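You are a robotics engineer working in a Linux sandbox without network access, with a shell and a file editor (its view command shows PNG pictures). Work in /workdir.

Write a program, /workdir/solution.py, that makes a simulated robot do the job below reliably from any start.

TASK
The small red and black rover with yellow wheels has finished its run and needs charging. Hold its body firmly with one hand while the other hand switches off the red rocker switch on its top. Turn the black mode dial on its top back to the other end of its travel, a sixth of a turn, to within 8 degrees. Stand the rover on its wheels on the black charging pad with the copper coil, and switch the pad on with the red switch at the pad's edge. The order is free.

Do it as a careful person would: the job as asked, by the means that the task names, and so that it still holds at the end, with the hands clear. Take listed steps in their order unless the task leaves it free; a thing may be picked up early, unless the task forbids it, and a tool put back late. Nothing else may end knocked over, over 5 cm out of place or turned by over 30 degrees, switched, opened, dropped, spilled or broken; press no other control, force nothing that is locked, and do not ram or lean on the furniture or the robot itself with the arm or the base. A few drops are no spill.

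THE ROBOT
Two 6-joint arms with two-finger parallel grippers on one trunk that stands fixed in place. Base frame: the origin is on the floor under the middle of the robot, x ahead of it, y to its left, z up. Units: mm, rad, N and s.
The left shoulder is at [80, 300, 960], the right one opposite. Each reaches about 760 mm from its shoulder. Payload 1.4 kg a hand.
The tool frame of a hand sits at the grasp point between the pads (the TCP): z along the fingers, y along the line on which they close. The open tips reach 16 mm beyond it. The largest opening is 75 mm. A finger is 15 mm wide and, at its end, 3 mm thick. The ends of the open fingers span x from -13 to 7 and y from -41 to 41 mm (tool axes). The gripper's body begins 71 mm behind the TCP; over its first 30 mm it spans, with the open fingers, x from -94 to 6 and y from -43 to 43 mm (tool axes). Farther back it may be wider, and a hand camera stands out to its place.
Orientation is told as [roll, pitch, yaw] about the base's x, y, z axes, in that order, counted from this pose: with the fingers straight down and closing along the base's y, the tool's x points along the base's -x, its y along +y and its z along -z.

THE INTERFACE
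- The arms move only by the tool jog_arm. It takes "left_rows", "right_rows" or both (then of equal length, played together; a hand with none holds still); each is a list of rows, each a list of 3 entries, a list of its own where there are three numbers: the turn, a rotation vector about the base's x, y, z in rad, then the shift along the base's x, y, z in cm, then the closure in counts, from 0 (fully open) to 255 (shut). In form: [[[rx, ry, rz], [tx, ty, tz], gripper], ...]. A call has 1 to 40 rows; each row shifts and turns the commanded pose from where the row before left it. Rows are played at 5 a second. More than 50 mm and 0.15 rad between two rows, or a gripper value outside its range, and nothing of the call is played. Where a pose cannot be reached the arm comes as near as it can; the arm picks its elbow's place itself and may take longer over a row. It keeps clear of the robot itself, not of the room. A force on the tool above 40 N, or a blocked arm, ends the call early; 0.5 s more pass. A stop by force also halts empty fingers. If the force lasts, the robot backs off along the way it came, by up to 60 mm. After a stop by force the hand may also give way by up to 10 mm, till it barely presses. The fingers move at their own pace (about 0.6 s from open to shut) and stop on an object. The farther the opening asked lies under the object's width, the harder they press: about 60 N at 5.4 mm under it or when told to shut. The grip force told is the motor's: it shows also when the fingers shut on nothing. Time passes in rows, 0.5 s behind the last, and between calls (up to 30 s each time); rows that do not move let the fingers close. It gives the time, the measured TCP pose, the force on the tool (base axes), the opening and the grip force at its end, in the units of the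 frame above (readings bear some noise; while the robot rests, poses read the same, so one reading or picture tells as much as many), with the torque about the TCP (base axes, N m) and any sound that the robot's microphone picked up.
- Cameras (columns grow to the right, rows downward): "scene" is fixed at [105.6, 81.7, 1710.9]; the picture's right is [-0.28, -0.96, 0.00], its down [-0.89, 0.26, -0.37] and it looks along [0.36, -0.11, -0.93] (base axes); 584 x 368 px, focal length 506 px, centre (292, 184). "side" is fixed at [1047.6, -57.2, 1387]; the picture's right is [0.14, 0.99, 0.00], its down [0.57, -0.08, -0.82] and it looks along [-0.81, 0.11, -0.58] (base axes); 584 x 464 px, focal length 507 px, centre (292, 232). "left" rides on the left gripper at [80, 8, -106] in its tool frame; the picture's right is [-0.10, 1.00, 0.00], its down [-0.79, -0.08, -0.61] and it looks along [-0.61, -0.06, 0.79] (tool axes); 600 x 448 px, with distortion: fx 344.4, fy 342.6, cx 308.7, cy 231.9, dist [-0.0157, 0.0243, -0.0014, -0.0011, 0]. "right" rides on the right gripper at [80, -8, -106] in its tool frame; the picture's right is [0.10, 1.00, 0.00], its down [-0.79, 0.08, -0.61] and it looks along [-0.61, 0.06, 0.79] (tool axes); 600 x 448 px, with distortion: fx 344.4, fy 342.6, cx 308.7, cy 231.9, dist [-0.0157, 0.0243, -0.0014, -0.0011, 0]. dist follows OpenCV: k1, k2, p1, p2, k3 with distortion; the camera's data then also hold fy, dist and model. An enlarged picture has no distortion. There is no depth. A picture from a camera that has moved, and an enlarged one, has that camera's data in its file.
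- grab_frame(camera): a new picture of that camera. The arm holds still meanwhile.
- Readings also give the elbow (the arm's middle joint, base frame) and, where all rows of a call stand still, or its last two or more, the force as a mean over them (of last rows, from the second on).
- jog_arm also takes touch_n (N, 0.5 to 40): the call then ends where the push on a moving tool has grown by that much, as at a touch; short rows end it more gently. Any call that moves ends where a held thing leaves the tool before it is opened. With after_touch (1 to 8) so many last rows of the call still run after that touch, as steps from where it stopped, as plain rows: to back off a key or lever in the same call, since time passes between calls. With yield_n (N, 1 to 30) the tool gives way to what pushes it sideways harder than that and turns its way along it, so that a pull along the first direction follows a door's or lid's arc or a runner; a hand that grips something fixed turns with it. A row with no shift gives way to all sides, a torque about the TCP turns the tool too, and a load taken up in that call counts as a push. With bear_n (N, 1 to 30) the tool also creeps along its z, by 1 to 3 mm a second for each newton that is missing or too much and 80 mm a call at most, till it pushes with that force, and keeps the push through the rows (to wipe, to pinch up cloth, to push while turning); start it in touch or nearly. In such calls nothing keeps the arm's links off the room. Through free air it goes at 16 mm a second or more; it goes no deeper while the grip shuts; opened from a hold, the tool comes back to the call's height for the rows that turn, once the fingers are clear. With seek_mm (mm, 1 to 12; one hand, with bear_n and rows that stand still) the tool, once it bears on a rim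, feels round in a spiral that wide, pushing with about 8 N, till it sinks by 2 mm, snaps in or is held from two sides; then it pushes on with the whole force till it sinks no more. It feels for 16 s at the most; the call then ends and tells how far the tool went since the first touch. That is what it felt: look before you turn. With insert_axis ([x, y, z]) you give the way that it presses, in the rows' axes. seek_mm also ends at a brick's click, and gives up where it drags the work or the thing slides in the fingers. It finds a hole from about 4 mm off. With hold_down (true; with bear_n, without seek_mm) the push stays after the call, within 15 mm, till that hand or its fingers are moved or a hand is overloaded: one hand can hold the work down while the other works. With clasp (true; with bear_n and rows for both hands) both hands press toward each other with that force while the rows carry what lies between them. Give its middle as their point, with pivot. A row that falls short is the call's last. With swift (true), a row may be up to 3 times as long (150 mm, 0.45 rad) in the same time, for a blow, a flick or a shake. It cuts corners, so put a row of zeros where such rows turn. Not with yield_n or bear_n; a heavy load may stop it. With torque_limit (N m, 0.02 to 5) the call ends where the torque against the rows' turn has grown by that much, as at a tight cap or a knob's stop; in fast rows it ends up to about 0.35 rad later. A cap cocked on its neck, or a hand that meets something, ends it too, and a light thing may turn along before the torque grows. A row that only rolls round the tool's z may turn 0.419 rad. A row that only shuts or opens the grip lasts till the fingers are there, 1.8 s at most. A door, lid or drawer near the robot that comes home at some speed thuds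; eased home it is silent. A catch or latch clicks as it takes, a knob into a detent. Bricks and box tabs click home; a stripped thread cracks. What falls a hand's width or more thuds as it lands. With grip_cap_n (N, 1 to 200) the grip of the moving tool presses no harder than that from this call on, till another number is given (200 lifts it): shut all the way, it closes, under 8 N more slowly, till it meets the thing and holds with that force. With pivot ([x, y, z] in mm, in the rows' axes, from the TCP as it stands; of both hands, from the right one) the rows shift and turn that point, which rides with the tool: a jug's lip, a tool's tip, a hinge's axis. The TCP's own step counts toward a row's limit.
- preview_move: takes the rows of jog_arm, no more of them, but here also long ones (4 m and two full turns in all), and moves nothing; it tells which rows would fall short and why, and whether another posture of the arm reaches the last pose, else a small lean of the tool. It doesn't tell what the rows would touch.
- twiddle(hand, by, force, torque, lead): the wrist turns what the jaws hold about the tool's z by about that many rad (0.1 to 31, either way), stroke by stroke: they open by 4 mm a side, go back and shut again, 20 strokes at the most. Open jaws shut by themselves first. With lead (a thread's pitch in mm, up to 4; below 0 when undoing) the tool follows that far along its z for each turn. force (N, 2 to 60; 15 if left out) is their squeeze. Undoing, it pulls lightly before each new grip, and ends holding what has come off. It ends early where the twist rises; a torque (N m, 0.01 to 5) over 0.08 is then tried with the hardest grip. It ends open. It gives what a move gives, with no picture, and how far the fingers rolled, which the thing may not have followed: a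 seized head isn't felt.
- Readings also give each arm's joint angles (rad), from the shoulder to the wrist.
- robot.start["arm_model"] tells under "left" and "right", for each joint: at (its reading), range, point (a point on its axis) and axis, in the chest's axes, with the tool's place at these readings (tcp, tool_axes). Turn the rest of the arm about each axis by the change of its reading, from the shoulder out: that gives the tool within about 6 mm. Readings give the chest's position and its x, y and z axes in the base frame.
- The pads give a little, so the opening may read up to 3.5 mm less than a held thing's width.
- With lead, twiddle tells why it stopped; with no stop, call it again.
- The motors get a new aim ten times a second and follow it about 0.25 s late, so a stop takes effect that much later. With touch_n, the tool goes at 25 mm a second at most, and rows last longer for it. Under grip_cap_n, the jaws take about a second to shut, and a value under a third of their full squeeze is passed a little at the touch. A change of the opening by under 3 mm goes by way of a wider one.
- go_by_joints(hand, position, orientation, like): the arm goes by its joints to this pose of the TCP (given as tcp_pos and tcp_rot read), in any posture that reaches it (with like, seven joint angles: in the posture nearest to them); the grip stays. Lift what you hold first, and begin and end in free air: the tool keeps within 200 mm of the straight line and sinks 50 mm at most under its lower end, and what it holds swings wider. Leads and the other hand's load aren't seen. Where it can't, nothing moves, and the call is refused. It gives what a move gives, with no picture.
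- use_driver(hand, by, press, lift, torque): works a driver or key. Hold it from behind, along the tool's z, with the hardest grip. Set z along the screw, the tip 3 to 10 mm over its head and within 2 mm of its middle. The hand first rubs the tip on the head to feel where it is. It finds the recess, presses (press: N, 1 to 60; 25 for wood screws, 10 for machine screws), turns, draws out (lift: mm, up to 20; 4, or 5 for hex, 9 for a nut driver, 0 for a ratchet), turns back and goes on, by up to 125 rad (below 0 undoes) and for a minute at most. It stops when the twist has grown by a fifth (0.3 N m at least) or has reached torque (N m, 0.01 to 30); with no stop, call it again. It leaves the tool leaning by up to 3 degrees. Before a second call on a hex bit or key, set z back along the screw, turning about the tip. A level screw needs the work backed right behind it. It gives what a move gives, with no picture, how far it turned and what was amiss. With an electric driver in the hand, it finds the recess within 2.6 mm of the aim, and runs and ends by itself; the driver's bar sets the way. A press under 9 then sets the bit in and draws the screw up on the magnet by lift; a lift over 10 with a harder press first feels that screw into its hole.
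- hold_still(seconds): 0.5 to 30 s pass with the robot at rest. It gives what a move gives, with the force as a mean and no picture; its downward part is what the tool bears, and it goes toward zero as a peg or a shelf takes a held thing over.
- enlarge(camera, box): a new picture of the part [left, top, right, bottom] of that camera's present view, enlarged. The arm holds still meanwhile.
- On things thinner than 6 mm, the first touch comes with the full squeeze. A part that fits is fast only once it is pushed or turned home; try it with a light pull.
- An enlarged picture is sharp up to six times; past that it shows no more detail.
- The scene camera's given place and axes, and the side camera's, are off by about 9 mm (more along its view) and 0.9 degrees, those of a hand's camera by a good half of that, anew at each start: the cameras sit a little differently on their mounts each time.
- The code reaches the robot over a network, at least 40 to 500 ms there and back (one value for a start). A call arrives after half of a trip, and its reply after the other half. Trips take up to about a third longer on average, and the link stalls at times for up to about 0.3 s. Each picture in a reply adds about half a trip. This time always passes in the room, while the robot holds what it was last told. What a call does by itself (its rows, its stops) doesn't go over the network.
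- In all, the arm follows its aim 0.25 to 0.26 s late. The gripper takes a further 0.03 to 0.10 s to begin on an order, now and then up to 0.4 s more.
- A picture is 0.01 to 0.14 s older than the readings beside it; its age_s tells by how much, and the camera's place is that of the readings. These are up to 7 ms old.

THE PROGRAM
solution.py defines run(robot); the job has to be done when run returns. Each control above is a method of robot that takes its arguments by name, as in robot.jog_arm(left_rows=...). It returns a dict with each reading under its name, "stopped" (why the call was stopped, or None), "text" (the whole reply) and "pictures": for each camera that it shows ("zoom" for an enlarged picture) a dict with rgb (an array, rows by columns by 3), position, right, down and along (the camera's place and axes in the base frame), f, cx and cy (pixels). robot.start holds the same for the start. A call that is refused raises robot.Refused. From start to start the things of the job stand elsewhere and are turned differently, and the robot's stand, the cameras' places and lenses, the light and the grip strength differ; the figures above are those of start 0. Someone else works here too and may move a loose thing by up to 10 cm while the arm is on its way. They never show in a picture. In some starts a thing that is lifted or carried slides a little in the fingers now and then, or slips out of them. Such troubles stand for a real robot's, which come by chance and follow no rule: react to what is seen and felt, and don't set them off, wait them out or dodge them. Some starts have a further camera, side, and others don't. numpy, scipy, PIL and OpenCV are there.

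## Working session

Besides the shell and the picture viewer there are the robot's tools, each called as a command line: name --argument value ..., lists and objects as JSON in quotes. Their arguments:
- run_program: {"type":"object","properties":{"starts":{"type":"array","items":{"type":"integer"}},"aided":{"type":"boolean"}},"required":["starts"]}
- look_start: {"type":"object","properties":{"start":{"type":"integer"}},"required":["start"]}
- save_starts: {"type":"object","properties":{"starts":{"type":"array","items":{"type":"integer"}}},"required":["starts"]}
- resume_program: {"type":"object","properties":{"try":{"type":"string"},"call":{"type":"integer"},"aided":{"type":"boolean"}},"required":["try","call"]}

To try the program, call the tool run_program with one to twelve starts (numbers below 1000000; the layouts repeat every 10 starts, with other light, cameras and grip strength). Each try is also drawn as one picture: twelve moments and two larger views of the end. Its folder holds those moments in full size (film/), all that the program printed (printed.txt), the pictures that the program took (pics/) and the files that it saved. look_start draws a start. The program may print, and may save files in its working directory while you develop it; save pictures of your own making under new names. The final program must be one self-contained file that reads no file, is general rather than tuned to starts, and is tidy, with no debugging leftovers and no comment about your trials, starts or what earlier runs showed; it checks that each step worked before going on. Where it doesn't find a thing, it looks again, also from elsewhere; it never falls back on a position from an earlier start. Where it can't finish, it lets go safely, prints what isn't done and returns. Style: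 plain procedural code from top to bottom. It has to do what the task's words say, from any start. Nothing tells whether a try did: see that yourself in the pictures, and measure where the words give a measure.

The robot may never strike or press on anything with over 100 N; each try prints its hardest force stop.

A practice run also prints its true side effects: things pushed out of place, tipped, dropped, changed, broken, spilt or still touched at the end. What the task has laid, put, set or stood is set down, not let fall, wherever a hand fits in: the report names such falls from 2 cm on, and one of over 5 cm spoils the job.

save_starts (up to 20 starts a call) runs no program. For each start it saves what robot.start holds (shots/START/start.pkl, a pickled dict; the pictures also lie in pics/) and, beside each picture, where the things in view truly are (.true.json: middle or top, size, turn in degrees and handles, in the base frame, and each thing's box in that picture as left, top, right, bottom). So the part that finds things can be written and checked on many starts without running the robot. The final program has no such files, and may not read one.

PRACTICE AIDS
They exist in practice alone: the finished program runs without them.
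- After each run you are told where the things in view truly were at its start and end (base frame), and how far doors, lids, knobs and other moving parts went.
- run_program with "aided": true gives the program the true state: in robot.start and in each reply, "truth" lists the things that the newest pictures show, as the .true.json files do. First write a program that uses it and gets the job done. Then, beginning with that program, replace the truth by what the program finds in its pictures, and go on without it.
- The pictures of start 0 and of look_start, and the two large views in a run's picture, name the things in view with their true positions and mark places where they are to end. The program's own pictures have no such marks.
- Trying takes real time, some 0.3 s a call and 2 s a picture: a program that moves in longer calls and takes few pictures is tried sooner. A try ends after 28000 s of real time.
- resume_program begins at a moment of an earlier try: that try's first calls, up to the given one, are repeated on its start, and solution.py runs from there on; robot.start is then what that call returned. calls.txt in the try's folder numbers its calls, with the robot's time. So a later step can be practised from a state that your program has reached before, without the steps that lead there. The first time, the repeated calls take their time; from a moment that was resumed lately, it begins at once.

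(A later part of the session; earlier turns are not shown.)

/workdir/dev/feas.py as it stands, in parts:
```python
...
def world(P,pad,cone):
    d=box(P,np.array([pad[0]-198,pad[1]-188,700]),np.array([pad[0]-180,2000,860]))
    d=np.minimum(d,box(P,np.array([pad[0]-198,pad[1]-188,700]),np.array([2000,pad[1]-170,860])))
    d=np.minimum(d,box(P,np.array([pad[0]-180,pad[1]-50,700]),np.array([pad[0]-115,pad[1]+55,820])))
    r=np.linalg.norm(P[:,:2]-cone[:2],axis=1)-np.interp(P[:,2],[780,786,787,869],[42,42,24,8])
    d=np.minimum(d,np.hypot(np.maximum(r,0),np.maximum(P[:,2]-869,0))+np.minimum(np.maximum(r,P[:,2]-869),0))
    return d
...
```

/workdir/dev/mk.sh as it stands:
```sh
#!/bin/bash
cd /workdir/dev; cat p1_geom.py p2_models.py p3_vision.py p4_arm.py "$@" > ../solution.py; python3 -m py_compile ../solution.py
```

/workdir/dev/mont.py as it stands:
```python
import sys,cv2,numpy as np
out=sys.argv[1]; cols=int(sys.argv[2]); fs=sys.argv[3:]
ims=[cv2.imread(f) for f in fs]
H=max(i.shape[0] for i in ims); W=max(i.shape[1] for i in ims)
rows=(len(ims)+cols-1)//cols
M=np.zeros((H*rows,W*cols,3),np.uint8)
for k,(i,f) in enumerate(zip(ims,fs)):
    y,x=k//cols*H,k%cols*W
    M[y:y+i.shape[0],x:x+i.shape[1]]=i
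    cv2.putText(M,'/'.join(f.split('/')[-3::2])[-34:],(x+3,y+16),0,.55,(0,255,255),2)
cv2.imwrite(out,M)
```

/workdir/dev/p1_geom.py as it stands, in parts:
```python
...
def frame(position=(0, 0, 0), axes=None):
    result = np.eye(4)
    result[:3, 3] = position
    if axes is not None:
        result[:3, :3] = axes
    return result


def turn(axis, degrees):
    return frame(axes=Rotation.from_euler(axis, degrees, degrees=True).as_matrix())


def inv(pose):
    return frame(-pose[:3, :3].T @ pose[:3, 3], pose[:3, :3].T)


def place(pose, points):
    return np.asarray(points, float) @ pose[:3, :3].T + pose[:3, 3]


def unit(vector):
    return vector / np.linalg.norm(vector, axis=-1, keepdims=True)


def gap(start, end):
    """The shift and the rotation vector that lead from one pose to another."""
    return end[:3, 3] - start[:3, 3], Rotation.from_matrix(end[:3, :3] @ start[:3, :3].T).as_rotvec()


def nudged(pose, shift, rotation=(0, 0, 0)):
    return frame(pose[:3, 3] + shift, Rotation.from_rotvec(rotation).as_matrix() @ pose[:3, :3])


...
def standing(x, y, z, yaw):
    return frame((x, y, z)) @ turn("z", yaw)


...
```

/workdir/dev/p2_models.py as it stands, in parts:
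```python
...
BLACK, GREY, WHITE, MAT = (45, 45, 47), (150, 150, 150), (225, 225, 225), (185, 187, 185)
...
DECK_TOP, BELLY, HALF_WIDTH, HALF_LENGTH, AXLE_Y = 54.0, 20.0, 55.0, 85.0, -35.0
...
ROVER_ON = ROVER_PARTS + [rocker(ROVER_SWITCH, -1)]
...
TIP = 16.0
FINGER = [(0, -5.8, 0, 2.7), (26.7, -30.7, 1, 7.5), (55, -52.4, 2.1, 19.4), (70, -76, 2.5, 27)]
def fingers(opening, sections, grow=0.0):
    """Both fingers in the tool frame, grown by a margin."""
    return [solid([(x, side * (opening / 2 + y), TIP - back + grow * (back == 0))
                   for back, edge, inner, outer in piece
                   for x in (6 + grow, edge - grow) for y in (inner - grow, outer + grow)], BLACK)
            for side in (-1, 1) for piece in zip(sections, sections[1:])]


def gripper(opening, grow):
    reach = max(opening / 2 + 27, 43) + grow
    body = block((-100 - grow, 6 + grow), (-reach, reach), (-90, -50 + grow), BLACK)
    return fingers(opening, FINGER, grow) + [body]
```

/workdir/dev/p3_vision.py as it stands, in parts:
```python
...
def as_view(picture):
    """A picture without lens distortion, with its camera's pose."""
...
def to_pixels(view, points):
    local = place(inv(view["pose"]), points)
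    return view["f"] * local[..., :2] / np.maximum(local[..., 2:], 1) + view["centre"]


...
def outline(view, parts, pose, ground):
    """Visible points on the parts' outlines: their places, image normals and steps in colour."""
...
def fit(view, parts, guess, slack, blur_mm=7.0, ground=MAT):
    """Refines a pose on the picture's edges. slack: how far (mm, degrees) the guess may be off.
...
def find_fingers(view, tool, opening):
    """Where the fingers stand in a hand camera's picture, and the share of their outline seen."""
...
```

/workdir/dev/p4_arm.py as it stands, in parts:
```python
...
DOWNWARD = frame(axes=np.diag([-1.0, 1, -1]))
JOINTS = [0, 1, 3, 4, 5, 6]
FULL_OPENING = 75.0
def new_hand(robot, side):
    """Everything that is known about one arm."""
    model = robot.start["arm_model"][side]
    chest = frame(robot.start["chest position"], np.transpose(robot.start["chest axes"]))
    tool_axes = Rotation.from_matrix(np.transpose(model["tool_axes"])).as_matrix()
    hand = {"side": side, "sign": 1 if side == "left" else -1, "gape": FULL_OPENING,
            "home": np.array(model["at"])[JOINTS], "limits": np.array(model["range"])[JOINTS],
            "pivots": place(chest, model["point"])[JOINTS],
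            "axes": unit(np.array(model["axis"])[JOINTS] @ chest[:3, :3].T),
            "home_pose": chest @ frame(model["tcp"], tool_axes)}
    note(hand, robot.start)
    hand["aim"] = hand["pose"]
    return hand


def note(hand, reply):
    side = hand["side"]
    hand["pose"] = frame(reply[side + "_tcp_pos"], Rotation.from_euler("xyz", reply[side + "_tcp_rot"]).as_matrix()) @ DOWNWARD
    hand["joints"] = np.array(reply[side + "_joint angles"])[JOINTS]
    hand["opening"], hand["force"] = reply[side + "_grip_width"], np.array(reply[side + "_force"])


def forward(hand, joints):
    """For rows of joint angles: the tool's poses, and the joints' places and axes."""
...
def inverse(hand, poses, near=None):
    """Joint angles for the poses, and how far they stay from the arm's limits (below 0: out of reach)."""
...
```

```bash
cd /workdir/dev; python3 - <<'E'
s=open('p4_arm.py').read()
s=s.replace('''    hand = {"side": side, "sign": 1 if side == "left" else -1, "gape": FULL_OPENING,
''','''    hand = {"side": side, "sign": 1 if side == "left" else -1, "gape": FULL_OPENING,
            "sag": np.zeros(6), "lead": np.zeros(6),
''')
s=s.replace('''    hand["joints"] = np.array(reply[side + "_joint angles"])[JOINTS]
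''','''    hand["joints"] = inverse(hand, hand["pose"], np.array(reply[side + "_joint angles"])[JOINTS])[0][0]
''')
s+='''# ---------------------------------------------------------------- moving the soft arms

FRICTION = np.array([3, 11, 12, 5, 2, 5]) * 1e-3


class Trouble(Exception):
    """A step did not work."""


def follow(robot, hand, path, gape=None):
    """Plays joint angles, one set a row, aiming ahead of each joint by its sag and its friction."""
    gapes = np.linspace(hand["gape"], hand["gape"] if gape is None else gape, len(path) + 1)[1:]
    rows = []
    for last, joints, hand["gape"] in zip([hand["joints"], *path], path, gapes):
        hand["lead"] = np.where(np.abs(joints - last) > 5e-4, np.sign(joints - last) * FRICTION, hand["lead"])
        aim = forward(hand, (joints + hand["sag"] + hand["lead"])[None])[0][0]
        shift, rotation = gap(hand["aim"], aim)
        count = int(max(np.linalg.norm(shift) / 45, np.linalg.norm(rotation) / 0.14)) + 1
        closure = round(255 * (1 - hand["gape"] / FULL_OPENING))
        rows += [[(rotation / count).tolist(), (shift / count / 10).tolist(), closure]] * count
        hand["aim"] = aim
    for first in range(0, len(rows), 40):
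        reply = robot.jog_arm(**{hand["side"] + "_rows": rows[first:first + 40]})
        note(hand, reply)
        log("   ", hand["side"][0], hand["pose"][:3, 3], "lag", gap(hand["pose"], hand["aim"])[0], "F", hand["force"], reply[hand["side"] + "_moment"], "w", hand["opening"], reply[hand["side"] + "_gripper_force"], reply["text"].split("chest axes")[1].partition("\\n")[2].replace("\\n", " "))  # DEBUG
        if reply["stopped"]:
            hand.update(aim=hand["pose"], sag=np.zeros(6), lead=np.zeros(6))
            raise Trouble(f"the {hand['side']} arm was {reply['stopped']}")


def line(start, end, pace):
    """Poses from the one after `start` to `end`, at most `pace` mm (or a like turn) apart."""
    shift, rotation = gap(start, end)
    count = int(max(np.linalg.norm(shift), 250 * np.linalg.norm(rotation)) / pace) + 1
    return [nudged(start, shift * share, rotation * share) for share in np.arange(1, count + 1) / count]


def glide(robot, hand, targets, pace, gape=None):
    """Moves the tool in straight lines through the targets."""
    path = [hand["joints"]]
    for start, end in zip([hand["pose"], *targets], targets):
        for pose in line(start, end, pace):
            path.append(inverse(hand, pose, path[-1])[0][0])
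    follow(robot, hand, path[1:], gape)


def learn_sag(hand):
    """Takes whatever lag the joints' friction cannot explain for sag."""
    lag = inverse(hand, hand["aim"], hand["joints"])[0][0] - hand["joints"]
    hand["sag"] = np.clip(hand["sag"], lag - FRICTION, lag + FRICTION)
    hand["lead"] = lag - hand["sag"]


def settle(robot, hand, target, within=1.2, tries=4):
    """Works off the lag of a tool that should be at the target. Tells whether it got there."""
    for attempt in range(tries + 1):
        shift, rotation = gap(hand["pose"], target)
        close = np.linalg.norm(shift) < within and np.linalg.norm(rotation) < within / 100
        log("    settle", shift, np.degrees(rotation), hand["sag"] * 1000)  # DEBUG
        if close or attempt == tries:
            return close
        learn_sag(hand)
        glide(robot, hand, [target], 8)


'''
open('p4_arm.py','w').write(s)
E
cat > dbg.py <<'E'
np.set_printoptions(precision=1, suppress=True, linewidth=200)  # DEBUG
LOG = open("log.txt", "w")  # DEBUG
def log(*a): print(*a, file=LOG, flush=True)  # DEBUG
SHOT = itertools.count()  # DEBUG
def brief(pose): return f"{pose[:3, 3]} {Rotation.from_matrix(pose[:3, :3]).as_euler('xyz', degrees=True)}"  # DEBUG
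def draw(view, parts, pose, text):  # DEBUG
    im = view["image"][:, :, ::-1].astype(np.uint8).copy()  # DEBUG
    for u in to_pixels(view, outline(view, parts, pose, MAT)[0]): cv2.circle(im, tuple(np.round(u * 16).astype(int)), 8, (255, 255, 0), -1, cv2.LINE_AA, 4)  # DEBUG
    n = next(SHOT); text = f"{n} {text}"; log("  shot", text, brief(pose))  # DEBUG
    cv2.putText(im, text, (4, 18), 0, .55, (0, 0, 0), 4); cv2.putText(im, text, (4, 18), 0, .55, (0, 255, 255), 1)  # DEBUG
    cv2.imwrite(f"dbg_{n:02d}.jpg", im)  # DEBUG
def spy(robot, point, text, half=70):  # DEBUG
    u, v = to_pixels(as_view(robot.start["pictures"]["side"]), point)  # DEBUG
    u, v = np.clip(u, half, 584 - half), np.clip(v, half, 464 - half)  # DEBUG
    draw(as_view(robot.enlarge(camera="side", box=[int(u - half), int(v - half * .75), int(u + half), int(v + half * .75)])["pictures"]["zoom"]), [], np.eye(4), text)  # DEBUG
E
cat > ecommon.py <<'E'
def true_world(r):
    th={t['name']:t for t in r['truth']}
    v=th['rover']; p=th['charging pad plate']['top']
    return standing(*v['centre'][:2],780,v['yaw'])@frame((0,5.3,0)), standing(p[0],p[1],780,0)
def swing(robot,hand,target,gape=None):
    q,room=inverse(hand,target); q=q[0]; log('swing',q.round(2).tolist(),room[0])
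    n=int(np.abs(q-hand['joints']).max()/.07)+1
    follow(robot,hand,np.linspace(hand['joints'],q,n+1)[1:],gape)
def park(robot,hand):
    glide(robot,hand,[nudged(hand['pose'],(0,0,max(0,960-hand['pose'][2,3]))),standing(300,560*hand['sign'],960,45*hand['sign'])@DOWNWARD],30)
def calibrate(robot,hand):
    a=as_view(robot.start['pictures'][hand['side']]); b=as_view(robot.grab_frame(camera=hand['side'])['pictures'][hand['side']])
    b['image']=np.maximum(a['image'],b['image'])
    P,sh=find_fingers(b,hand['pose'],hand['opening']); hand['eye']=inv(P)@b['pose']
    draw(b,fingers(75,FINGER[:3]),P,f'fingers {sh:.2f}')
def hand_view(robot,hand):
    v=as_view(robot.grab_frame(camera=hand['side'])['pictures'][hand['side']])
    v['pose']=hand['pose']@hand['eye']; v['screens']=[(gripper(hand['opening'],3),hand['pose'])]
    return v
def look(robot,hand,parts,guess,blur=10,txt=''):
    v=hand_view(robot,hand); P,sh=fit(v,parts,guess,(20,6),blur); draw(v,parts,P,f'{txt} {sh:.2f}'); return P
def pinch(x,depth,height,pitch):
    """tool pose in rover frame; middle of the tips at given depth and height"""
    return frame((x,85-depth,height))@turn('x',pitch)@frame(axes=np.array([[-1.,0,0],[0,0,-1],[0,-1,0]]).T)@frame((0,0,-TIP))
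def tipped(a): return frame((0,AXLE_Y,32))@turn('x',a)@frame((0,-AXLE_Y,-32))
E
cat > e2.py <<'E'
def run(robot):
    L=new_hand(robot,'left'); R=new_hand(robot,'right')
    rover,pad=true_world(robot.start)
    park(robot,L); calibrate(robot,L)
    pre=pinch(31,-40,75,20)
    swing(robot,L,nudged(rover@pre,(0,0,100)))
    glide(robot,L,[rover@pre],15); settle(robot,L,rover@pre,3)
    rover=look(robot,L,ROVER_ON,rover,14,'pre')
    pre=pinch(31,-22,42,20)
    glide(robot,L,[rover@pre],8); settle(robot,L,rover@pre)
    rover=look(robot,L,ROVER_ON,rover,6,'low')
    spy(robot,rover[:3,3]+(0,60,30),'low')
    glide(robot,L,[rover@pre,rover@pinch(31,30,41,20)],5); settle(robot,L,rover@pinch(31,30,41,20),2,1)
    rover=look(robot,L,ROVER_ON,rover,4,'in')
    spy(robot,rover[:3,3]+(0,60,30),'in')
    G=pinch(31,30,37,0)
    glide(robot,L,[rover@tipped(10)@G],4,36)
    follow(robot,L,[L['joints']]*3,0)
    settle(robot,L,rover@tipped(10)@G,2,2)
    held=look(robot,L,ROVER_ON,L['pose']@inv(G),4,'held'); log('grasp',brief(inv(held)@L['pose']@inv(G)))
    spy(robot,rover[:3,3]+(0,60,30),'held')
    up=nudged(rover@tipped(6)@G,(0,0,15))
    glide(robot,L,[up],4); settle(robot,L,up,2,8)
    held=look(robot,L,ROVER_ON,L['pose']@inv(G),4,'lifted'); log('grasp',brief(inv(held)@L['pose']@inv(G)))
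    spy(robot,rover[:3,3]+(0,60,30),'lifted')
    r=robot.grab_frame(camera='side'); log([t for t in r['truth'] if t['name']=='rover'])
E
./mk.sh dbg.py ecommon.py e2.py
```

```text
(no output)
```

run_program --starts '[8]' --aided true

```text
start 8: the program ran to its end; ended at 63 s after 38 calls; force stops 0; side effects: rover is still touched; picture: runs/010_start8/film.png
truly, at the start (base frame, mm): rover middle [538.0, 49.0, 807.0], turned -2.0 degrees; rover power switch middle [504.0, 16.0, 836.0], turned to 12.0 degrees (shut -12.0, open 12.0); rover mode dial middle [539.0, 95.0, 844.0], turned to 60.0 degrees (shut 0.0, open 60.0); charging pad plate top [580.0, -150.0, 783.0], turned 0.0 degrees; charging pad power switch middle [430.0, -131.0, 812.0], turned to -12.0 degrees (shut -12.0, open 12.0); marker cone middle [486.0, 400.0, 824.0], turned 51.0 degrees; rover right wheel middle [469.0, 22.0, 812.0], turned to 0.0 degrees (shut 0.0, open 360.0); rover go button middle [562.0, 4.0, 838.0], slid to -0.0 (shut 0.0, open 3.0); rover left wheel middle [605.0, 18.0, 812.0], turned to 0.0 degrees (shut 0.0, open 360.0)
truly, at the end (base frame, mm): rover middle [542.0, 30.0, 822.0], turned 2.0 degrees; rover power switch middle [507.0, -9.0, 842.0], turned to 12.0 degrees (shut -12.0, open 12.0); rover mode dial middle [535.0, 70.0, 865.0], turned to 59.9 degrees (shut 0.0, open 60.0); charging pad plate top [580.0, -150.0, 783.0], turned 0.0 degrees; charging pad power switch middle [430.0, -131.0, 812.0], turned to -12.0 degrees (shut -12.0, open 12.0); rover right wheel middle [476.0, -2.0, 813.0], turned to 41.2 degrees (shut 0.0, open 360.0); rover go button middle [564.0, -18.0, 851.0], slid to -0.0 (shut 0.0, open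 3.0); rover left wheel middle [610.0, 2.0, 834.0], turned to 32.6 degrees (shut 0.0, open 360.0); marker cone middle [486.0, 400.0, 824.0], turned 51.0 degrees
truly, parts that move: rover power switch turns from -12 (shut) to 12 (open) degrees: 12 at the start, 12 to 12 on the way, 12 at the end; rover mode dial turns from 0 (shut) to 60 (open) degrees: 60 at the start, 59.8 to 60 on the way, 59.9 at the end; charging pad power switch turns from -12 (shut) to 12 (open) degrees: -12 at the start, -12 to -12 on the way, -12 at the end; rover right wheel turns from 0 (shut) to 360 (open) degrees: 0 at the start, 0 to 41.2 on the way, 41.2 at the end; rover go button slides from 0 (shut) to 3 (open) mm: -0 at the start, -0 to -0 on the way, -0 at the end; rover left wheel turns from 0 (shut) to 360 (open) degrees: 0 at the start, 0 to 33.9 on the way, 32.6 at the end
```

```bash
cd /workdir; cut -c1-200 runs/010_start8/log.txt; ls runs/010_start8; python3 dev/mont.py dev/m.png 3 runs/010_start8/dbg_0[1-9].jpg
```

```text
    l [298.5 562.3 959.5] lag [ 2.2 -0.8 -0.5] F [-4.3 -5.6 -1.8] [0.05, -0.01, 0.03] w 74.9 0.0 
  shot 0 fingers 0.93 [301.2 566.1 959.1] [ 179.6    0.3 -135.2]
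swing [-0.09, 1.18, 0.53, 1.36, 0.36, -0.26] -1.0
    l [553.6 191.8 938.2] lag [-0.6 -3.4 -3.4] F [5.3 2.1 1. ] [0.06, 0.07, -0.01] w 74.9 0.1 
    l [545.6 190.2 849.4] lag [ 1.3 -2.3  0.2] F [-6.9 -2.2  1.1] [0.04, 0.04, -0.03] w 74.9 0.1 
    settle [28.5  3.  11.1] [-0.9  6.5 -1.9] [0. 0. 0. 0. 0. 0.]
    l [541.6 187.8 853.5] lag [ 0.1 -1.8  4.4] F [-7.2 -1.7  0.8] [0.04, -0.1, -0.01] w 74.9 0.1 
    settle [32.5  5.4  7. ] [-0.8  6.4 -2. ] [  1.6  31.4 -73.8  36.9  -3.4  -2.3]
    l [541.1 189.4 850.4] lag [ 3.2 -1.5  3.7] F [-6.8 -1.9  0.4] [0.05, -0.04, -0.01] w 74.9 0.1 
    settle [33.   3.8 10.1] [-0.7  8.9 -1.2] [  1.6  -9.3  13.4 -12.1  -3.4   3.3]
    l [545.7 188.6 851.3] lag [ 1.2 -0.6  6.1] F [ 7.4  2.4 -2.7] [-0.02, 0.0, -0.03] w 74.9 0.0 
    settle [28.4  4.6  9.2] [-0.8  9.3 -1.7] [  1.6  -9.3  -3.8 -11.9  -3.4   6.4]
    l [546.9 188.7 857.4] lag [0.7 0.1 0.1] F [0.4 0.1 1. ] [0.0, 0.04, 0.01] w 74.9 0.0 
    settle [27.2  4.5  3.1] [-0.6  7.1 -1.8] [  1.6  -9.3 -18.8  19.9  -0.3  -1.3]
  shot 1 pre 0.41 [542.6  49.  787.1] [-3.3 -2.6 -2. ]
    l [534.6 169.3 831.7] lag [ 3.1 -2.5  8.5] F [ 1.5  0.6 -2.3] [0.08, -0.05, -0.02] w 74.9 0.0 
    settle [41.5  3.2 -2.8] [-0.8  1.4 -1.4] [  1.6  -9.3 -18.8  19.9  -0.3  -1.3]
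    l [540.4 168.2 838. ] lag [-0.3 -1.3 -0.4] F [ 3.1 -0.1 -0.4] [0.1, 0.04, -0.04] w 74.9 0.2 
    settle [35.7  4.3 -9.1] [ 0.   1.7 -1.2] [  1.6  -9.3 -21.5  19.9  -8.7  -0.7]
    l [538.3 169.2 832. ] lag [ 0.7 -1.1 -2.7] F [-5.1 -1.2  0.8] [0.0, 0.01, 0.01] w 74.9 0.1 
    settle [37.8  3.3 -3.1] [ 0.   1.5 -1.4] [  1.6   5.7 -21.5  19.9  -7.7  -0.7]
    l [537.1 168.8 829.4] lag [ 1.3 -1.5  2.9] F [11.7  4.2 -3.5] [0.0, 0.02, -0.03] w 74.9 0.1 
    settle [39.   3.7 -0.5] [ 0.5  0.1 -2.3] [  1.6  36.5 -73.2  43.7  -2.7  -5.4]
    l [536.6 169.3 835.8] lag [-0.1 -2.  -3.4] F [-7.4 -2.8  2. ] [0.02, -0.02, 0.01] w 74.9 0.0 
    settle [39.5  3.2 -6.9] [-0.5  1.5 -1.8] [  1.9   5.1 -22.9   7.8  12.5  -0. ]
  shot 2 low 0.33 [540.7  52.5 790. ] [-4.1 -2.5 -5.1]
  shot 3 low [0. 0. 0.] [0. 0. 0.]
    l [536.4 128.5 832.4] lag [-0.  -7.4  4.4] F [ 9.5  4.8 -3. ] [0.05, 0.03, 0.01] w 74.9 0.2 
    settle [39.8 -5.6  0.2] [-0.8  0.2 -2.1] [  1.9   5.1 -22.9   7.8  12.5  -0. ]
    l [539.6 124.7 833.5] lag [-1.7 -8.8 -1.3] F [-8.1  0.9  1.9] [0.17, 0.0, 0.05] w 74.9 0.1 
    settle [36.6 -1.8 -0.9] [-0.8  1.3 -1.5] [ 11.9  -2.   -4.7 -12.9   0.1   4. ]
  shot 4 in 0.25 [545.8  54.9 789.1] [-2.2 -5.7 -2.7]
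  shot 5 in [0. 0. 0.] [0. 0. 0.]
    l [549.8 121.  837.1] lag [ 2.3 -2.2 12.9] F [-8.5 -2.2  0.4] [0.1, 0.06, 0.06] w 36.3 4.2 
    l [548.2 120.6 839.2] lag [ 2.2 -4.2  2.6] F [ 4.7  0.2 -1.4] [-0.04, 0.23, 0.15] w 34.7 53.4 
    settle [26.6  3.6  5.4] [-1.4 -2.2 -1.4] [ 11.9  -2.   -4.7 -12.9   0.1   4. ]
    l [549.7 121.8 841.1] lag [ 2.7 -2.5  3. ] F [ 6.3  0.4 -1.1] [-0.01, 0.33, 0.19] w 34.1 51.0 
    settle [25.1  2.4  3.5] [ 0.  -1.1 -1.1] [ 11.4  -2.   -5.3 -12.9   0.1  -8.1]
    l [549.7 120.7 843. ] lag [2.6 0.4 4.9] F [ 8.3  1.  -1.7] [-0.03, 0.3, 0.26] w 34.1 51.1 
    settle [25.1  3.5  1.6] [-0.3 -0.4 -1.2] [  8.2   5.9 -42.6  16.3   0.1 -29.9]
  shot 6 held 0.25 [545.3  47.1 795.6] [ 7.4 -7.5  3.5]
grasp [-23.5  10.8  -0.2] [ 0.1  1.6 -5.4]
  shot 7 held [0. 0. 0.] [0. 0. 0.]
    l [555.2 120.8 842.2] lag [ 5.5 -0.  19.6] F [-8.   0.7 -1. ] [0.19, 0.08, -0.21] w 34.0 49.9 
    settle [20.3  4.4 10.1] [-2.8  0.1 -1.4] [  8.2   5.9 -42.6  16.3   0.1 -29.9]
    l [556.5 124.  844. ] lag [ 2.   0.3 28.9] F [ 6.1 -0.3 -6.6] [0.18, 0.18, 0.06] w 33.9 50.6 
    settle [19.   1.2  8.3] [-2.2  1.  -1.7] [   0.9  -78.7  124.8 -147.   -50.8   47.6]
    l [559.9 123.8 844.4] lag [-4.1  1.  34. ] F [ 8.5  0.  -6.3] [0.15, 0.16, 0.04] w 33.9 49.5 
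    settle [15.6  1.4  7.9] [-2.3  0.5 -2. ] [   0.1  -89.8  137.5 -131.1  -67.7   43.3]
    l [558.3 124.5 844.9] lag [-3.   0.7 40.1] F [ 9.5  2.7 -7.2] [0.2, 0.1, -0.08] w 33.9 49.7 
    settle [17.2  0.7  7.4] [-2.9  0.2 -2.4] [ -0.7  -9.7 -58.9 116.  -71.4 -80.8]
    l [560.5 123.7 857.3] lag [-4.3  1.3 28.1] F [ 7.6  1.5 -0.1] [0.06, 0.17, 0.02] w 35.1 54.4 
    settle [15.   1.5 -5. ] [-1.   1.  -3.1] [ -0.7 -66.2  63.6 -34.8 -81.   -7.6]
    l [598.2 119.9 848.8] lag [-2.5  1.2  0.1] F [-5.1  1.1  2.6] [0.12, 0.58, -0.11] w 34.5 53.8 
    settle [-22.7   5.3   3.5] [ 1.3  0.6 -3.1] [   -0.7   194.6    63.6 -2170.3   -56.4  1798.2]
    l [602.  120.6 843.7] lag [-21.    3.2 -10.3] F [-11.2   1.2   2.7] [0.06, 0.59, -0.15] w 34.5 54.3 
    settle [-26.5   4.6   8.6] [ 2.2 -0.8 -2.8] [  -0.7  -61.4  329.9 -953.9  -24.1  578. ]
    l [602.1 120.7 843.4] lag [-73.4   6.   -4.3] F [-7.3  2.   2.6] [-0.06, 0.62, -0.08] w 34.5 54.3 
    settle [-26.6   4.5   8.9] [ 2.3 -0.7 -2.6] [  -2.2 -212.9  492.5 -343.     0.3  -60.3]
    l [532.4 128.2 849.7] lag [-77.2   3.   23.6] F [-1.2 -1.8 -0.9] [0.0, 0.14, 0.19] w 34.0 53.9 
    settle [43.1 -3.   2.6] [-1.9  4.6 -1.9] [  -3.6 -377.5  680.3  259.1   27.5 -699.9]
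  shot 8 lifted 0.24 [509.6  61.  820.5] [-6.  -8.2 -2.1]
grasp [ -4.    2.8 -19.1] [12.  -2.1  0.7]
  shot 9 lifted [0. 0. 0.] [0. 0. 0.]
[{'name': 'rover', 'centre': [542.0, 30.0, 822.0], 'size': [110.0, 181.0, 54.0], 'yaw': 2.0, 'tilt': 11, 'foot_top_z': [776.0, 869.0]}]
calls.txt
dbg_00.jpg
dbg_01.jpg
dbg_02.jpg
dbg_03.jpg
dbg_04.jpg
dbg_05.jpg
dbg_06.jpg
dbg_07.jpg
dbg_08.jpg
dbg_09.jpg
film
film.png
log.txt
pics
printed.txt
solution.py
```

View /workdir/dev/m.png

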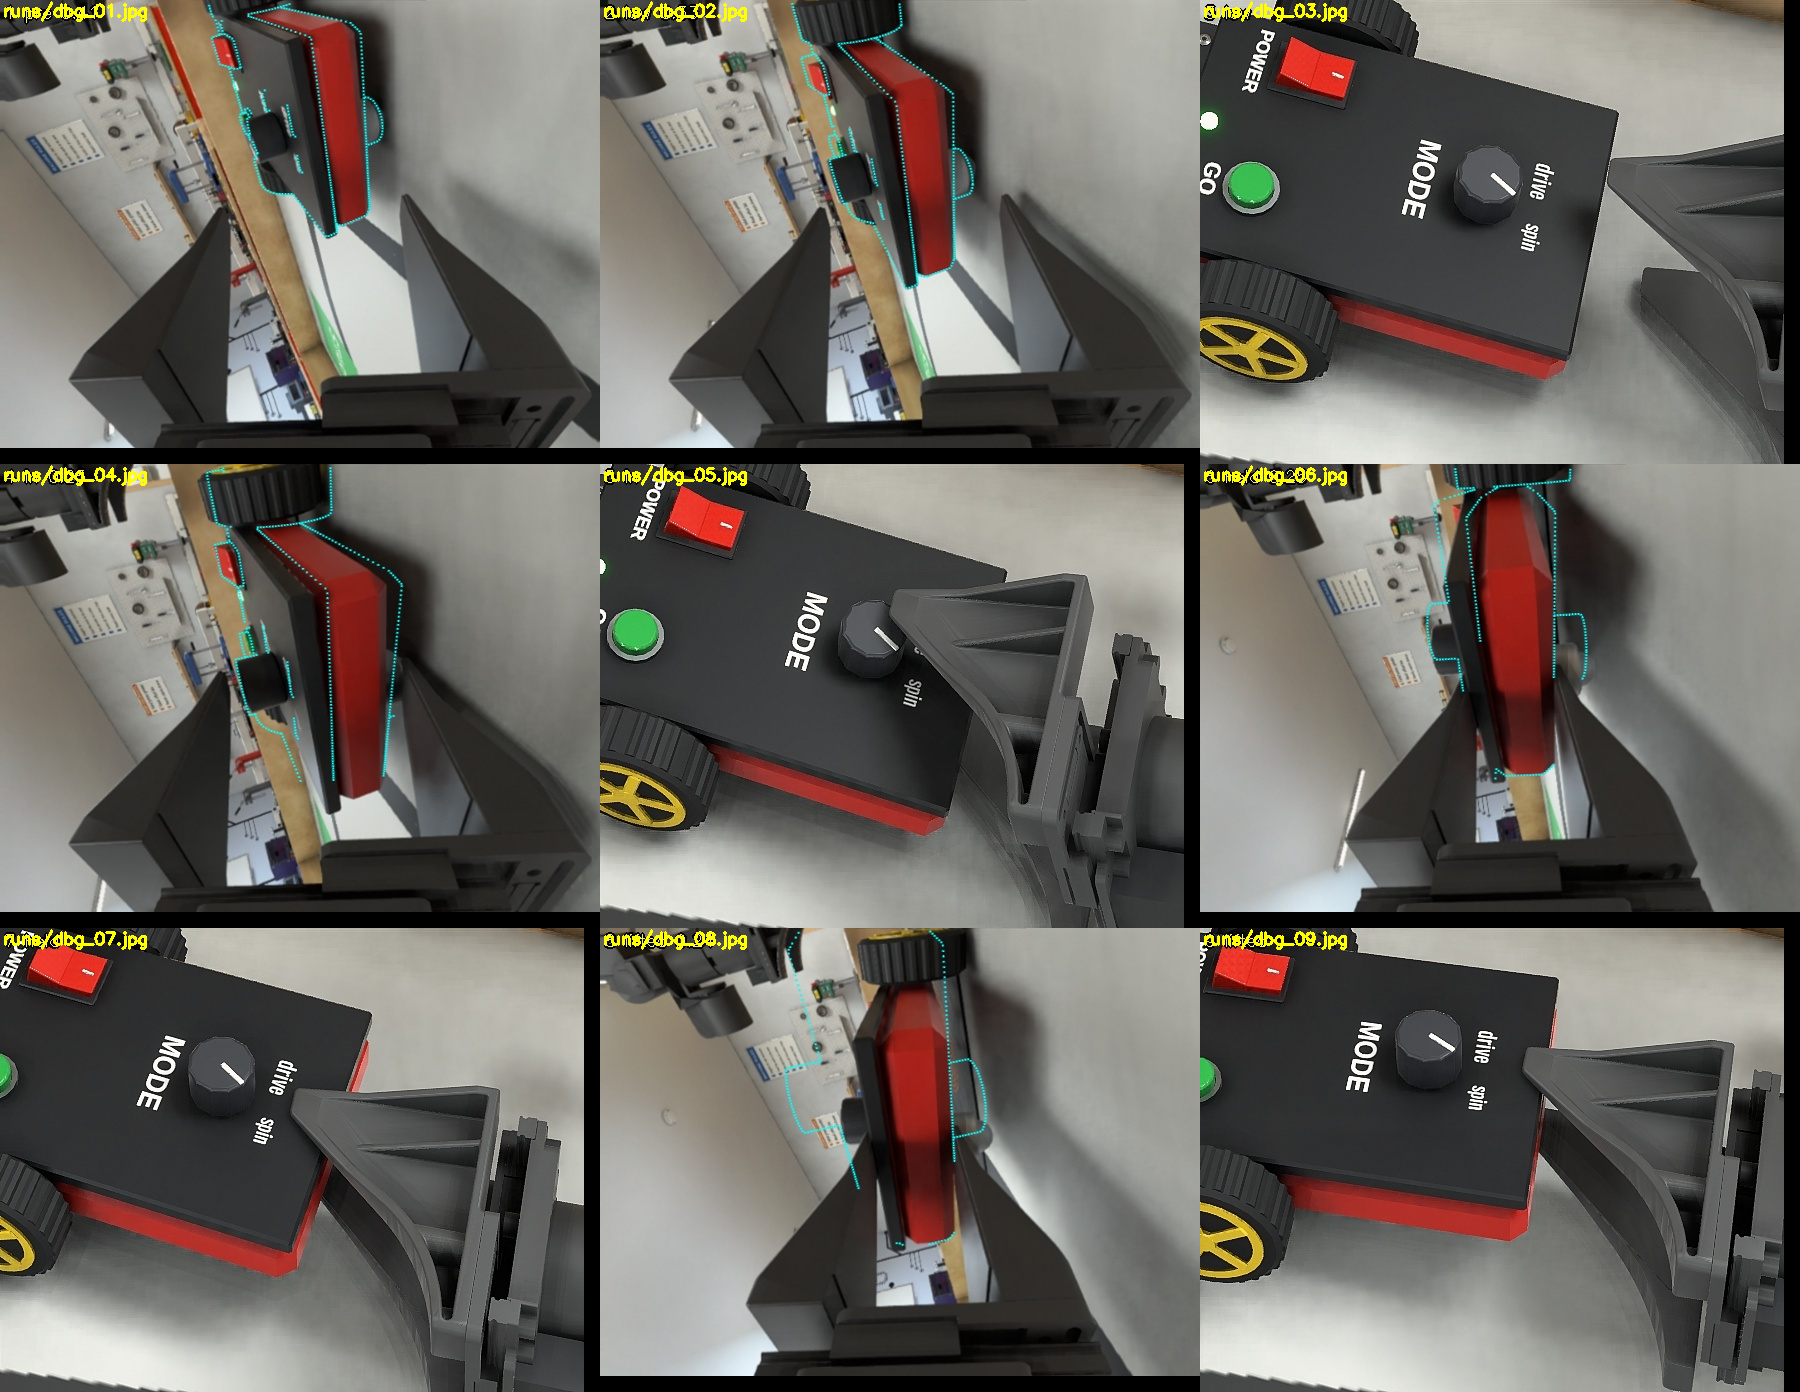

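```bash
cd /workdir/dev; cat > p5_plan.py <<'E'
# ---------------------------------------------------------------- keeping clear

# Balls (x, y, z, radius) in the tool frame that wrap the gripper's body, its motor and its camera.
HAND_BALLS = np.array([(x, y, -80, 12) for x in (-86, -44, -2) for y in (-32, 0, 32)]
                      + [(-44, 0, z, 32) for z in (-110, -135, -160, -180)]
                      + [(-88, 0, -100, 18), (10, 0, -120, 12), (45, 0, -120, 12), (86, 0, -118, 24)])
# The arena's rim behind and beside the pad, and the pad's switch box, in the pad's frame.
FIXTURES = [((-208, -198, -50), (-190, 1500, 80)), ((-208, -198, -50), (1500, -180, 80)), ((-180, -60, 0), (-120, 60, 42))]
CONE_HEIGHT, CONE_FOOT = 89.0, 43.0


def balls(hand, joints, opening):
    """Balls that wrap an arm at each of the joint settings. Those of the fingers have no radius."""
    tools, pivots, _ = forward(hand, joints)
    own = np.vstack([[(x, side * (opening / 2 + outer), TIP - back, 0) for back, edge, _, outer in FINGER
                      for x in (6, edge / 2, edge) for side in (-1, 1)], HAND_BALLS])
    centres = own[:, :3] @ tools[:, :3, :3].transpose(0, 2, 1) + tools[:, None, :3, 3]
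    outward = unit(pivots[:, 4] - (tools @ (-44, 0, -167, 1))[:, :3])
    links = [pivots[:, 4] + 8 * outward, pivots[:, 4] + 26 * outward, (pivots[:, 3] + pivots[:, 4]) / 2]
    links += [pivots[:, 3] + share * (pivots[:, 2] - pivots[:, 3]) for share in (0, 0.25, 0.5, 0.75, 1)]
    return np.concatenate([centres, np.stack(links, 1)], 1), np.r_[own[:, 3], 36, 36, 38, 45, 42, 42, 42, 45]


def box_distance(points, low, high):
    beyond = np.maximum(np.subtract(low, points), np.subtract(points, high))
    return np.linalg.norm(np.maximum(beyond, 0), axis=-1) + np.minimum(beyond.max(-1), 0)


def room_distance(world, points):
    """How far points are from the rim, the pad's switch box and the cones."""
    local = place(inv(world["pad"]), points)
    distance = np.min([box_distance(local, low, high) for low, high in FIXTURES], axis=0)
    for cone in world["cones"]:
        aside = np.linalg.norm(local[..., :2] - cone, axis=-1) - np.interp(local[..., 2], (8, 16, CONE_HEIGHT), (CONE_FOOT, 25, 10))
        above = local[..., 2] - CONE_HEIGHT
        distance = np.minimum(distance, np.where(above > 0, np.hypot(np.maximum(aside, 0), above), aside))
    return distance


def clearance(hand, joints, opening, world):
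    """For each joint setting: how far the arm stays from the room's things."""
    centres, radii = balls(hand, joints, opening)
    return (room_distance(world, centres) - radii).min(1)


def rate(hand, courses, opening, world):
    """Scores courses (equally long lists of tool poses) by their worst clearance and joint room."""
    joints, room = inverse(hand, np.array(courses))
    scores = np.minimum(clearance(hand, joints, opening, world), 250 * room - 10)
    jumps = np.abs(np.diff(joints.reshape(len(courses), -1, 6), axis=1)).max((1, 2), initial=0)
    return np.where(jumps < 1.2, scores.reshape(len(courses), -1).min(1), -100)


# ---------------------------------------------------------------- ways to take hold of the rover

CASTER = np.array([0.0, 63, 0])
GRIP_DEPTH, ENTRY_PITCH, HELD_PITCH = 32.0, 20.0, 11.0


def tipped(degrees):
    """The rover, in its own frame, with its rear raised round its axle."""
    return frame((0, AXLE_Y, 32)) @ turn("x", degrees) @ frame((0, -AXLE_Y, -32))


def pinch(side, slant):
    """A grip on the body's rear edge beside the caster, with one finger on the deck and one under the belly."""
    ahead = (GRIP_DEPTH - HALF_LENGTH + CASTER[1] + side * 31 * np.sin(np.radians(slant))) / np.cos(np.radians(slant))
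    tips = frame(CASTER) @ turn("z", slant) @ frame((side * 31, -ahead, (BELLY + DECK_TOP) / 2))
    return tips @ frame(axes=np.transpose([(-side, 0, 0), (0, 0, -side), (0, -1, 0)])) @ frame((0, 0, -TIP))


def way_in(grip):
    """The open hand's poses in the rover's frame: on the lookout, behind the edge, and round the edge."""
    heading, side = grip[:3, 2], -grip[2, 1]
    inside = nudged(grip @ frame((0, 0, TIP)) @ turn("x", -side * ENTRY_PITCH) @ frame((0, 0, -TIP)), (0, 0, 3))
    return nudged(inside, (0, 0, 65) - 60 * heading), nudged(inside, -58 * heading), inside


PINCHES = [pinch(side, side * slant) for side in (1, -1) for slant in (-30, -15, 0, 15, 30)]
E
cat > sim.py <<'E'
import sys
for f in ('p1_geom','p2_models','p3_vision','p4_arm','p5_plan'): exec(open(f'/workdir/dev/{f}.py').read())
import json,glob,pickle,time,types
from base import loadpic
np.set_printoptions(precision=1,suppress=True,linewidth=190)
def log(*a): pass
def truth(s):
    th={}
    for f in glob.glob(f'/workdir/shots/{s%10}/pics/*.true.json'):
        for t in json.load(open(f))['things']: th[t['name']]=t
    r=th['rover']; p=th['charging pad plate']['top']
    pad=standing(p[0],p[1],780,0)
    return {'rover':standing(*r['centre'][:2],780,r['yaw'])@frame((0,5.3,0)),'pad':pad,'cones':[place(inv(pad),th['marker cone']['centre'])[:2]]}
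robot=types.SimpleNamespace(start=pickle.load(open('/workdir/shots/0/start.pkl','rb')))
L=new_hand(robot,'left'); R=new_hand(robot,'right')
E
cat > t13.py <<'E'
from sim import *
def course(rover,g): return [rover@p for p in way_in(g)]+[rover@tipped(HELD_PITCH)@g]
print(way_in(PINCHES[2])[2],way_in(PINCHES[7])[2])
for s in range(10):
    w=truth(s); t=time.time()
    print(s,rate(L,[course(w['rover'],g) for g in PINCHES],75,w).round(),round(time.time()-t,2))
print('on pad')
for s in (0,2,3,4,6):
    w=truth(s); print(w['pad'][:2,3])
    for yaw in range(-10,51,10):
        print('  ',yaw,rate(L,[course(w['pad']@standing(0,0,3,yaw),g)[1:] for g in PINCHES],75,w).round())
E
python3 t13.py
```

```text
[[-1.   0.   0.  31. ]
 [ 0.   0.3 -0.9 68. ]
 [ 0.  -0.9 -0.3 45.5]
 [ 0.   0.   0.   1. ]] [[  1.    0.    0.  -31. ]
 [  0.   -0.3  -0.9  68. ]
 [  0.    0.9  -0.3  45.5]
 [  0.    0.    0.    1. ]]
0 [-260.  -18.  -25.  -26. -260. -260. -260. -260. -260. -260.] 0.01
1 [-260. -260. -260. -260.  -26. -260. -260. -260. -100. -260.] 0.01
2 [-260. -260. -260.  -18.  -24. -260. -260. -260. -260. -100.] 0.01
3 [-260. -260. -260.    1.  -24.  -24. -260. -260. -260. -260.] 0.01
4 [-260. -260. -260. -260.   -6. -260. -260. -260. -100. -260.] 0.01
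5 [-260.   -6.    9.   26.   -0. -260.  -17. -260. -260. -260.] 0.01
6 [-260. -260. -260. -260. -260. -260. -260. -260. -260. -100.] 0.01
7 [-260. -260. -260. -260. -260. -260. -260. -260. -260. -260.] 0.01
8 [-260. -260. -260.   10.    6. -260. -260. -260. -260. -100.] 0.01
9 [ -25.  -22.  -18.  -19. -260. -260. -260. -260. -260. -260.] 0.01
on pad
[ 530. -100.]
   -10 [-260. -260. -260.   42.   69.  -27. -260. -260. -260. -260.]
   0 [-260. -260.   21.   71.   42.  -26.  -16. -260. -260. -260.]
   10 [-260. -260.   61.   36.   15.  -27.  -20. -260. -260. -260.]
   20 [-260.   38.   34.    6.   -7.  -31.  -23.  -16. -260. -260.]
   30 [  15.   35.    1.  -15.  -21.  -35.  -28.  -20.  -15. -260.]
   40 [ 39.   0. -15. -19. -21. -30. -30. -26. -17. -16.]
   50 [  2. -15. -19. -16. -20. -30. -31. -26. -26. -17.]
[ 580. -100.]
   -10 [-260. -260. -260. -260.   56.  -26. -260. -260. -260. -260.]
   0 [-260. -260. -260.   62.   42.  -24.  -16. -260. -260. -260.]
   10 [-260. -260.   55.   36.   15.  -27.  -19. -260. -260. -260.]
   20 [-260.   32.   34.    6.   -7.  -31.  -23.  -15. -260. -260.]
   30 [-260.   35.    1.  -15.  -22.  -35.  -28.  -20.  -13. -260.]
   40 [ 39.   0. -15. -19. -20. -30. -30. -26. -17. -15.]
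   50 [  2. -15. -19. -15. -20. -30. -31. -26. -26. -17.]
[ 530. -200.]
   -10 [-260. -260. -260. -260.   66.  -26.   -4. -260. -260. -260.]
   0 [-260. -260. -260.   71.   42.  -30.  -16. -260. -260. -260.]
   10 [-260. -260.   71.   36.   15.  -27.  -23.   -9. -260. -260.]
   20 [-260.   72.   34.    6.   -7.  -31.  -23.  -18.   -4. -260.]
   30 [ 53.  35.   1. -15. -19. -35. -28. -20. -17.  -5.]
   40 [ 39.   0. -15. -18. -20. -30. -30. -26. -17. -19.]
   50 [  2. -15. -18. -18. -20. -30. -31. -26. -26. -20.]
[ 580. -150.]
   -10 [-260. -260. -260. -260.   13.  -27. -260. -260. -260. -260.]
   0 [-260. -260. -260.   31.   42.  -26.  -17. -260. -260. -260.]
   10 [-260. -260.   -8.   36.   15.  -27.  -21.   -9. -260. -260.]
   20 [-260. -260.   34.    6.   -7.  -31.  -23.  -17. -260. -260.]
   30 [-260.   35.    1.  -15.  -21.  -35.  -28.  -20.  -15. -260.]
   40 [ 39.   0. -15. -19. -21. -30. -30. -26. -17. -17.]
   50 [  2. -15. -19. -17. -20. -30. -31. -26. -26. -17.]
[ 530. -150.]
   -10 [-260. -260. -260.   47.   69.  -27. -260. -260. -260. -260.]
   0 [-260. -260. -260.   71.   42.  -28.  -17. -260. -260. -260.]
   10 [-260. -260.   71.   36.   15.  -27.  -22.   -9. -260. -260.]
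   20 [-260.   58.   34.    6.   -7.  -31.  -23.  -17.  -10. -260.]
   30 [  35.   35.    1.  -15.  -20.  -35.  -28.  -20.  -16. -260.]
   40 [ 39.   0. -15. -19. -21. -30. -30. -26. -17. -18.]
   50 [  2. -15. -19. -18. -20. -30. -31. -26. -26. -18.]
```

```bash
cd /workdir/dev; cat > t14.py <<'E'
from sim import *
def course(rover,g): return [rover@p for p in way_in(g)]+[rover@tipped(HELD_PITCH)@g]
for s in (1,2):
    w=truth(s); print('layout',s,w['pad'][:2,3])
    for y in (200,150,100,50,0,-50):
        row=''
        for x in range(480,761,40):
            yaws=range(-20,81,5)
            sc=rate(L,[course(standing(x,y,780,a),g) for a in yaws for g in PINCHES],75,w).reshape(len(yaws),-1)
            good=[a for a,v in zip(yaws,sc.max(1)) if v>25]
            i,j=np.unravel_index(sc.argmax(),sc.shape)
            row+=f' {sc.max():4.0f} g{j} '+(f'{good[0]:3d}..{good[-1]:2d}' if good else '       ')+' |'
        print(f'{y:4d}',row)
E
python3 t14.py
```

```text
layout 1 [ 530. -100.]
 200    -8 g4         |    7 g4         |   30 g4  15..15 |   38 g3  20..45 |   47 g3   5..80 |   59 g4  10..80 |   77 g4  20..80 |   91 g4  25..80 |
 150     7 g4         |   30 g4   0.. 0 |   48 g4   0..30 |   64 g4   0..65 |   72 g4   0..80 |   85 g4  10..80 |   94 g4  20..80 |   96 g2  20..80 |
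 100    17 g4         |   36 g4  -5..10 |   57 g4  -5..40 |   81 g4  -5..65 |   95 g4   0..75 |   96 g3  10..80 |   98 g2  15..80 |   96 g2  15..80 |
  50    23 g4         |   47 g4 -10..10 |   71 g4 -10..50 |   92 g4 -10..65 |   96 g4   0..75 |   98 g3   5..80 |   97 g2  10..80 |   95 g2  10..80 |
   0    39 g4 -20..-15 |   62 g4 -20..15 |   78 g4 -15..50 |   94 g4 -10..65 |   95 g3   0..75 |   96 g2   5..80 |   94 g2   5..80 |   89 g2   5..80 |
 -50    50 g4 -20.. 5 |   64 g4 -20..40 |   87 g4 -20..50 |   93 g3 -10..65 |   93 g3   0..75 |   92 g2   0..80 |   87 g2   0..80 |   83 g2   5..80 |
layout 2 [ 580. -100.]
 200    -8 g5         |   -8 g4         |   12 g4         |   20 g4         |   38 g4   5..20 |   42 g4  10..65 |   46 g4  20..70 |   49 g4  30..80 |
 150    -7 g5         |   -3 g4         |   22 g4         |   38 g4   0..15 |   58 g4   0..60 |   64 g4  10..75 |   64 g2  20..80 |   65 g4  20..80 |
 100    -7 g5         |   13 g4         |   37 g4  -5..-5 |   58 g4  -5..25 |   70 g4   0..60 |   73 g2  10..75 |   69 g2  15..80 |   66 g2  15..80 |
  50     6 g4         |   22 g4         |   40 g4 -10.. 5 |   61 g4 -10..35 |   74 g3   0..60 |   71 g2   5..75 |   68 g2  10..80 |   64 g2  10..80 |
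   0     7 g3         |   30 g4 -20..-15 |   53 g4 -15..15 |   68 g4 -10..45 |   72 g2   0..60 |   68 g2  10..75 |   64 g2   5..80 |   62 g2   5..80 |
 -50    10 g3         |   46 g4 -20..-5 |   62 g4 -20..25 |   68 g3 -10..45 |   66 g2   0..60 |   62 g1  10..75 |   61 g2   0..80 |   55 g2   5..80 |
```

```bash
cd /workdir/dev; cat > t15.py <<'E'
from sim import *
LOG=pickle.load(open('../runs/009_start8/log.pkl','rb'))[:12]+pickle.load(open('../runs/009_start8/log.pkl','rb'))[13:28]
T=[];D=[]
for aim,pose,qa,qm,F in LOG:
    tools,piv,ax=forward(L,qm[None]); J=np.cross(ax[0],tools[0,:3,3]-piv[0])/1000
    T.append(J@F); D.append(qm-qa)
T=np.array(T);D=np.array(D)
for j in range(6):
    for sl in (slice(0,12),slice(12,None)):
        k=np.polyfit(D[sl,j],T[sl,j],1); print(j,k.round(2).tolist(),np.corrcoef(D[sl,j],T[sl,j])[0,1].round(2),end=' | ')
    print()
E
python3 t15.py
```

```text
0 [67.13, 0.29] 0.62 | 0 [77.84, -0.08] 0.32 | 
1 [-25.16, 0.48] -0.36 | 1 [93.68, -0.17] 0.93 | 
2 [113.12, -0.01] 0.78 | 2 [63.49, -0.18] 0.69 | 
3 [-142.65, -0.12] -0.59 | 3 [-4.42, 0.08] -0.19 | 
4 [-70.88, 0.18] -0.31 | 4 [8.37, 0.02] 0.05 | 
5 [5.67, 0.04] 0.57 | 5 [-3.36, -0.01] -0.14 | 
```

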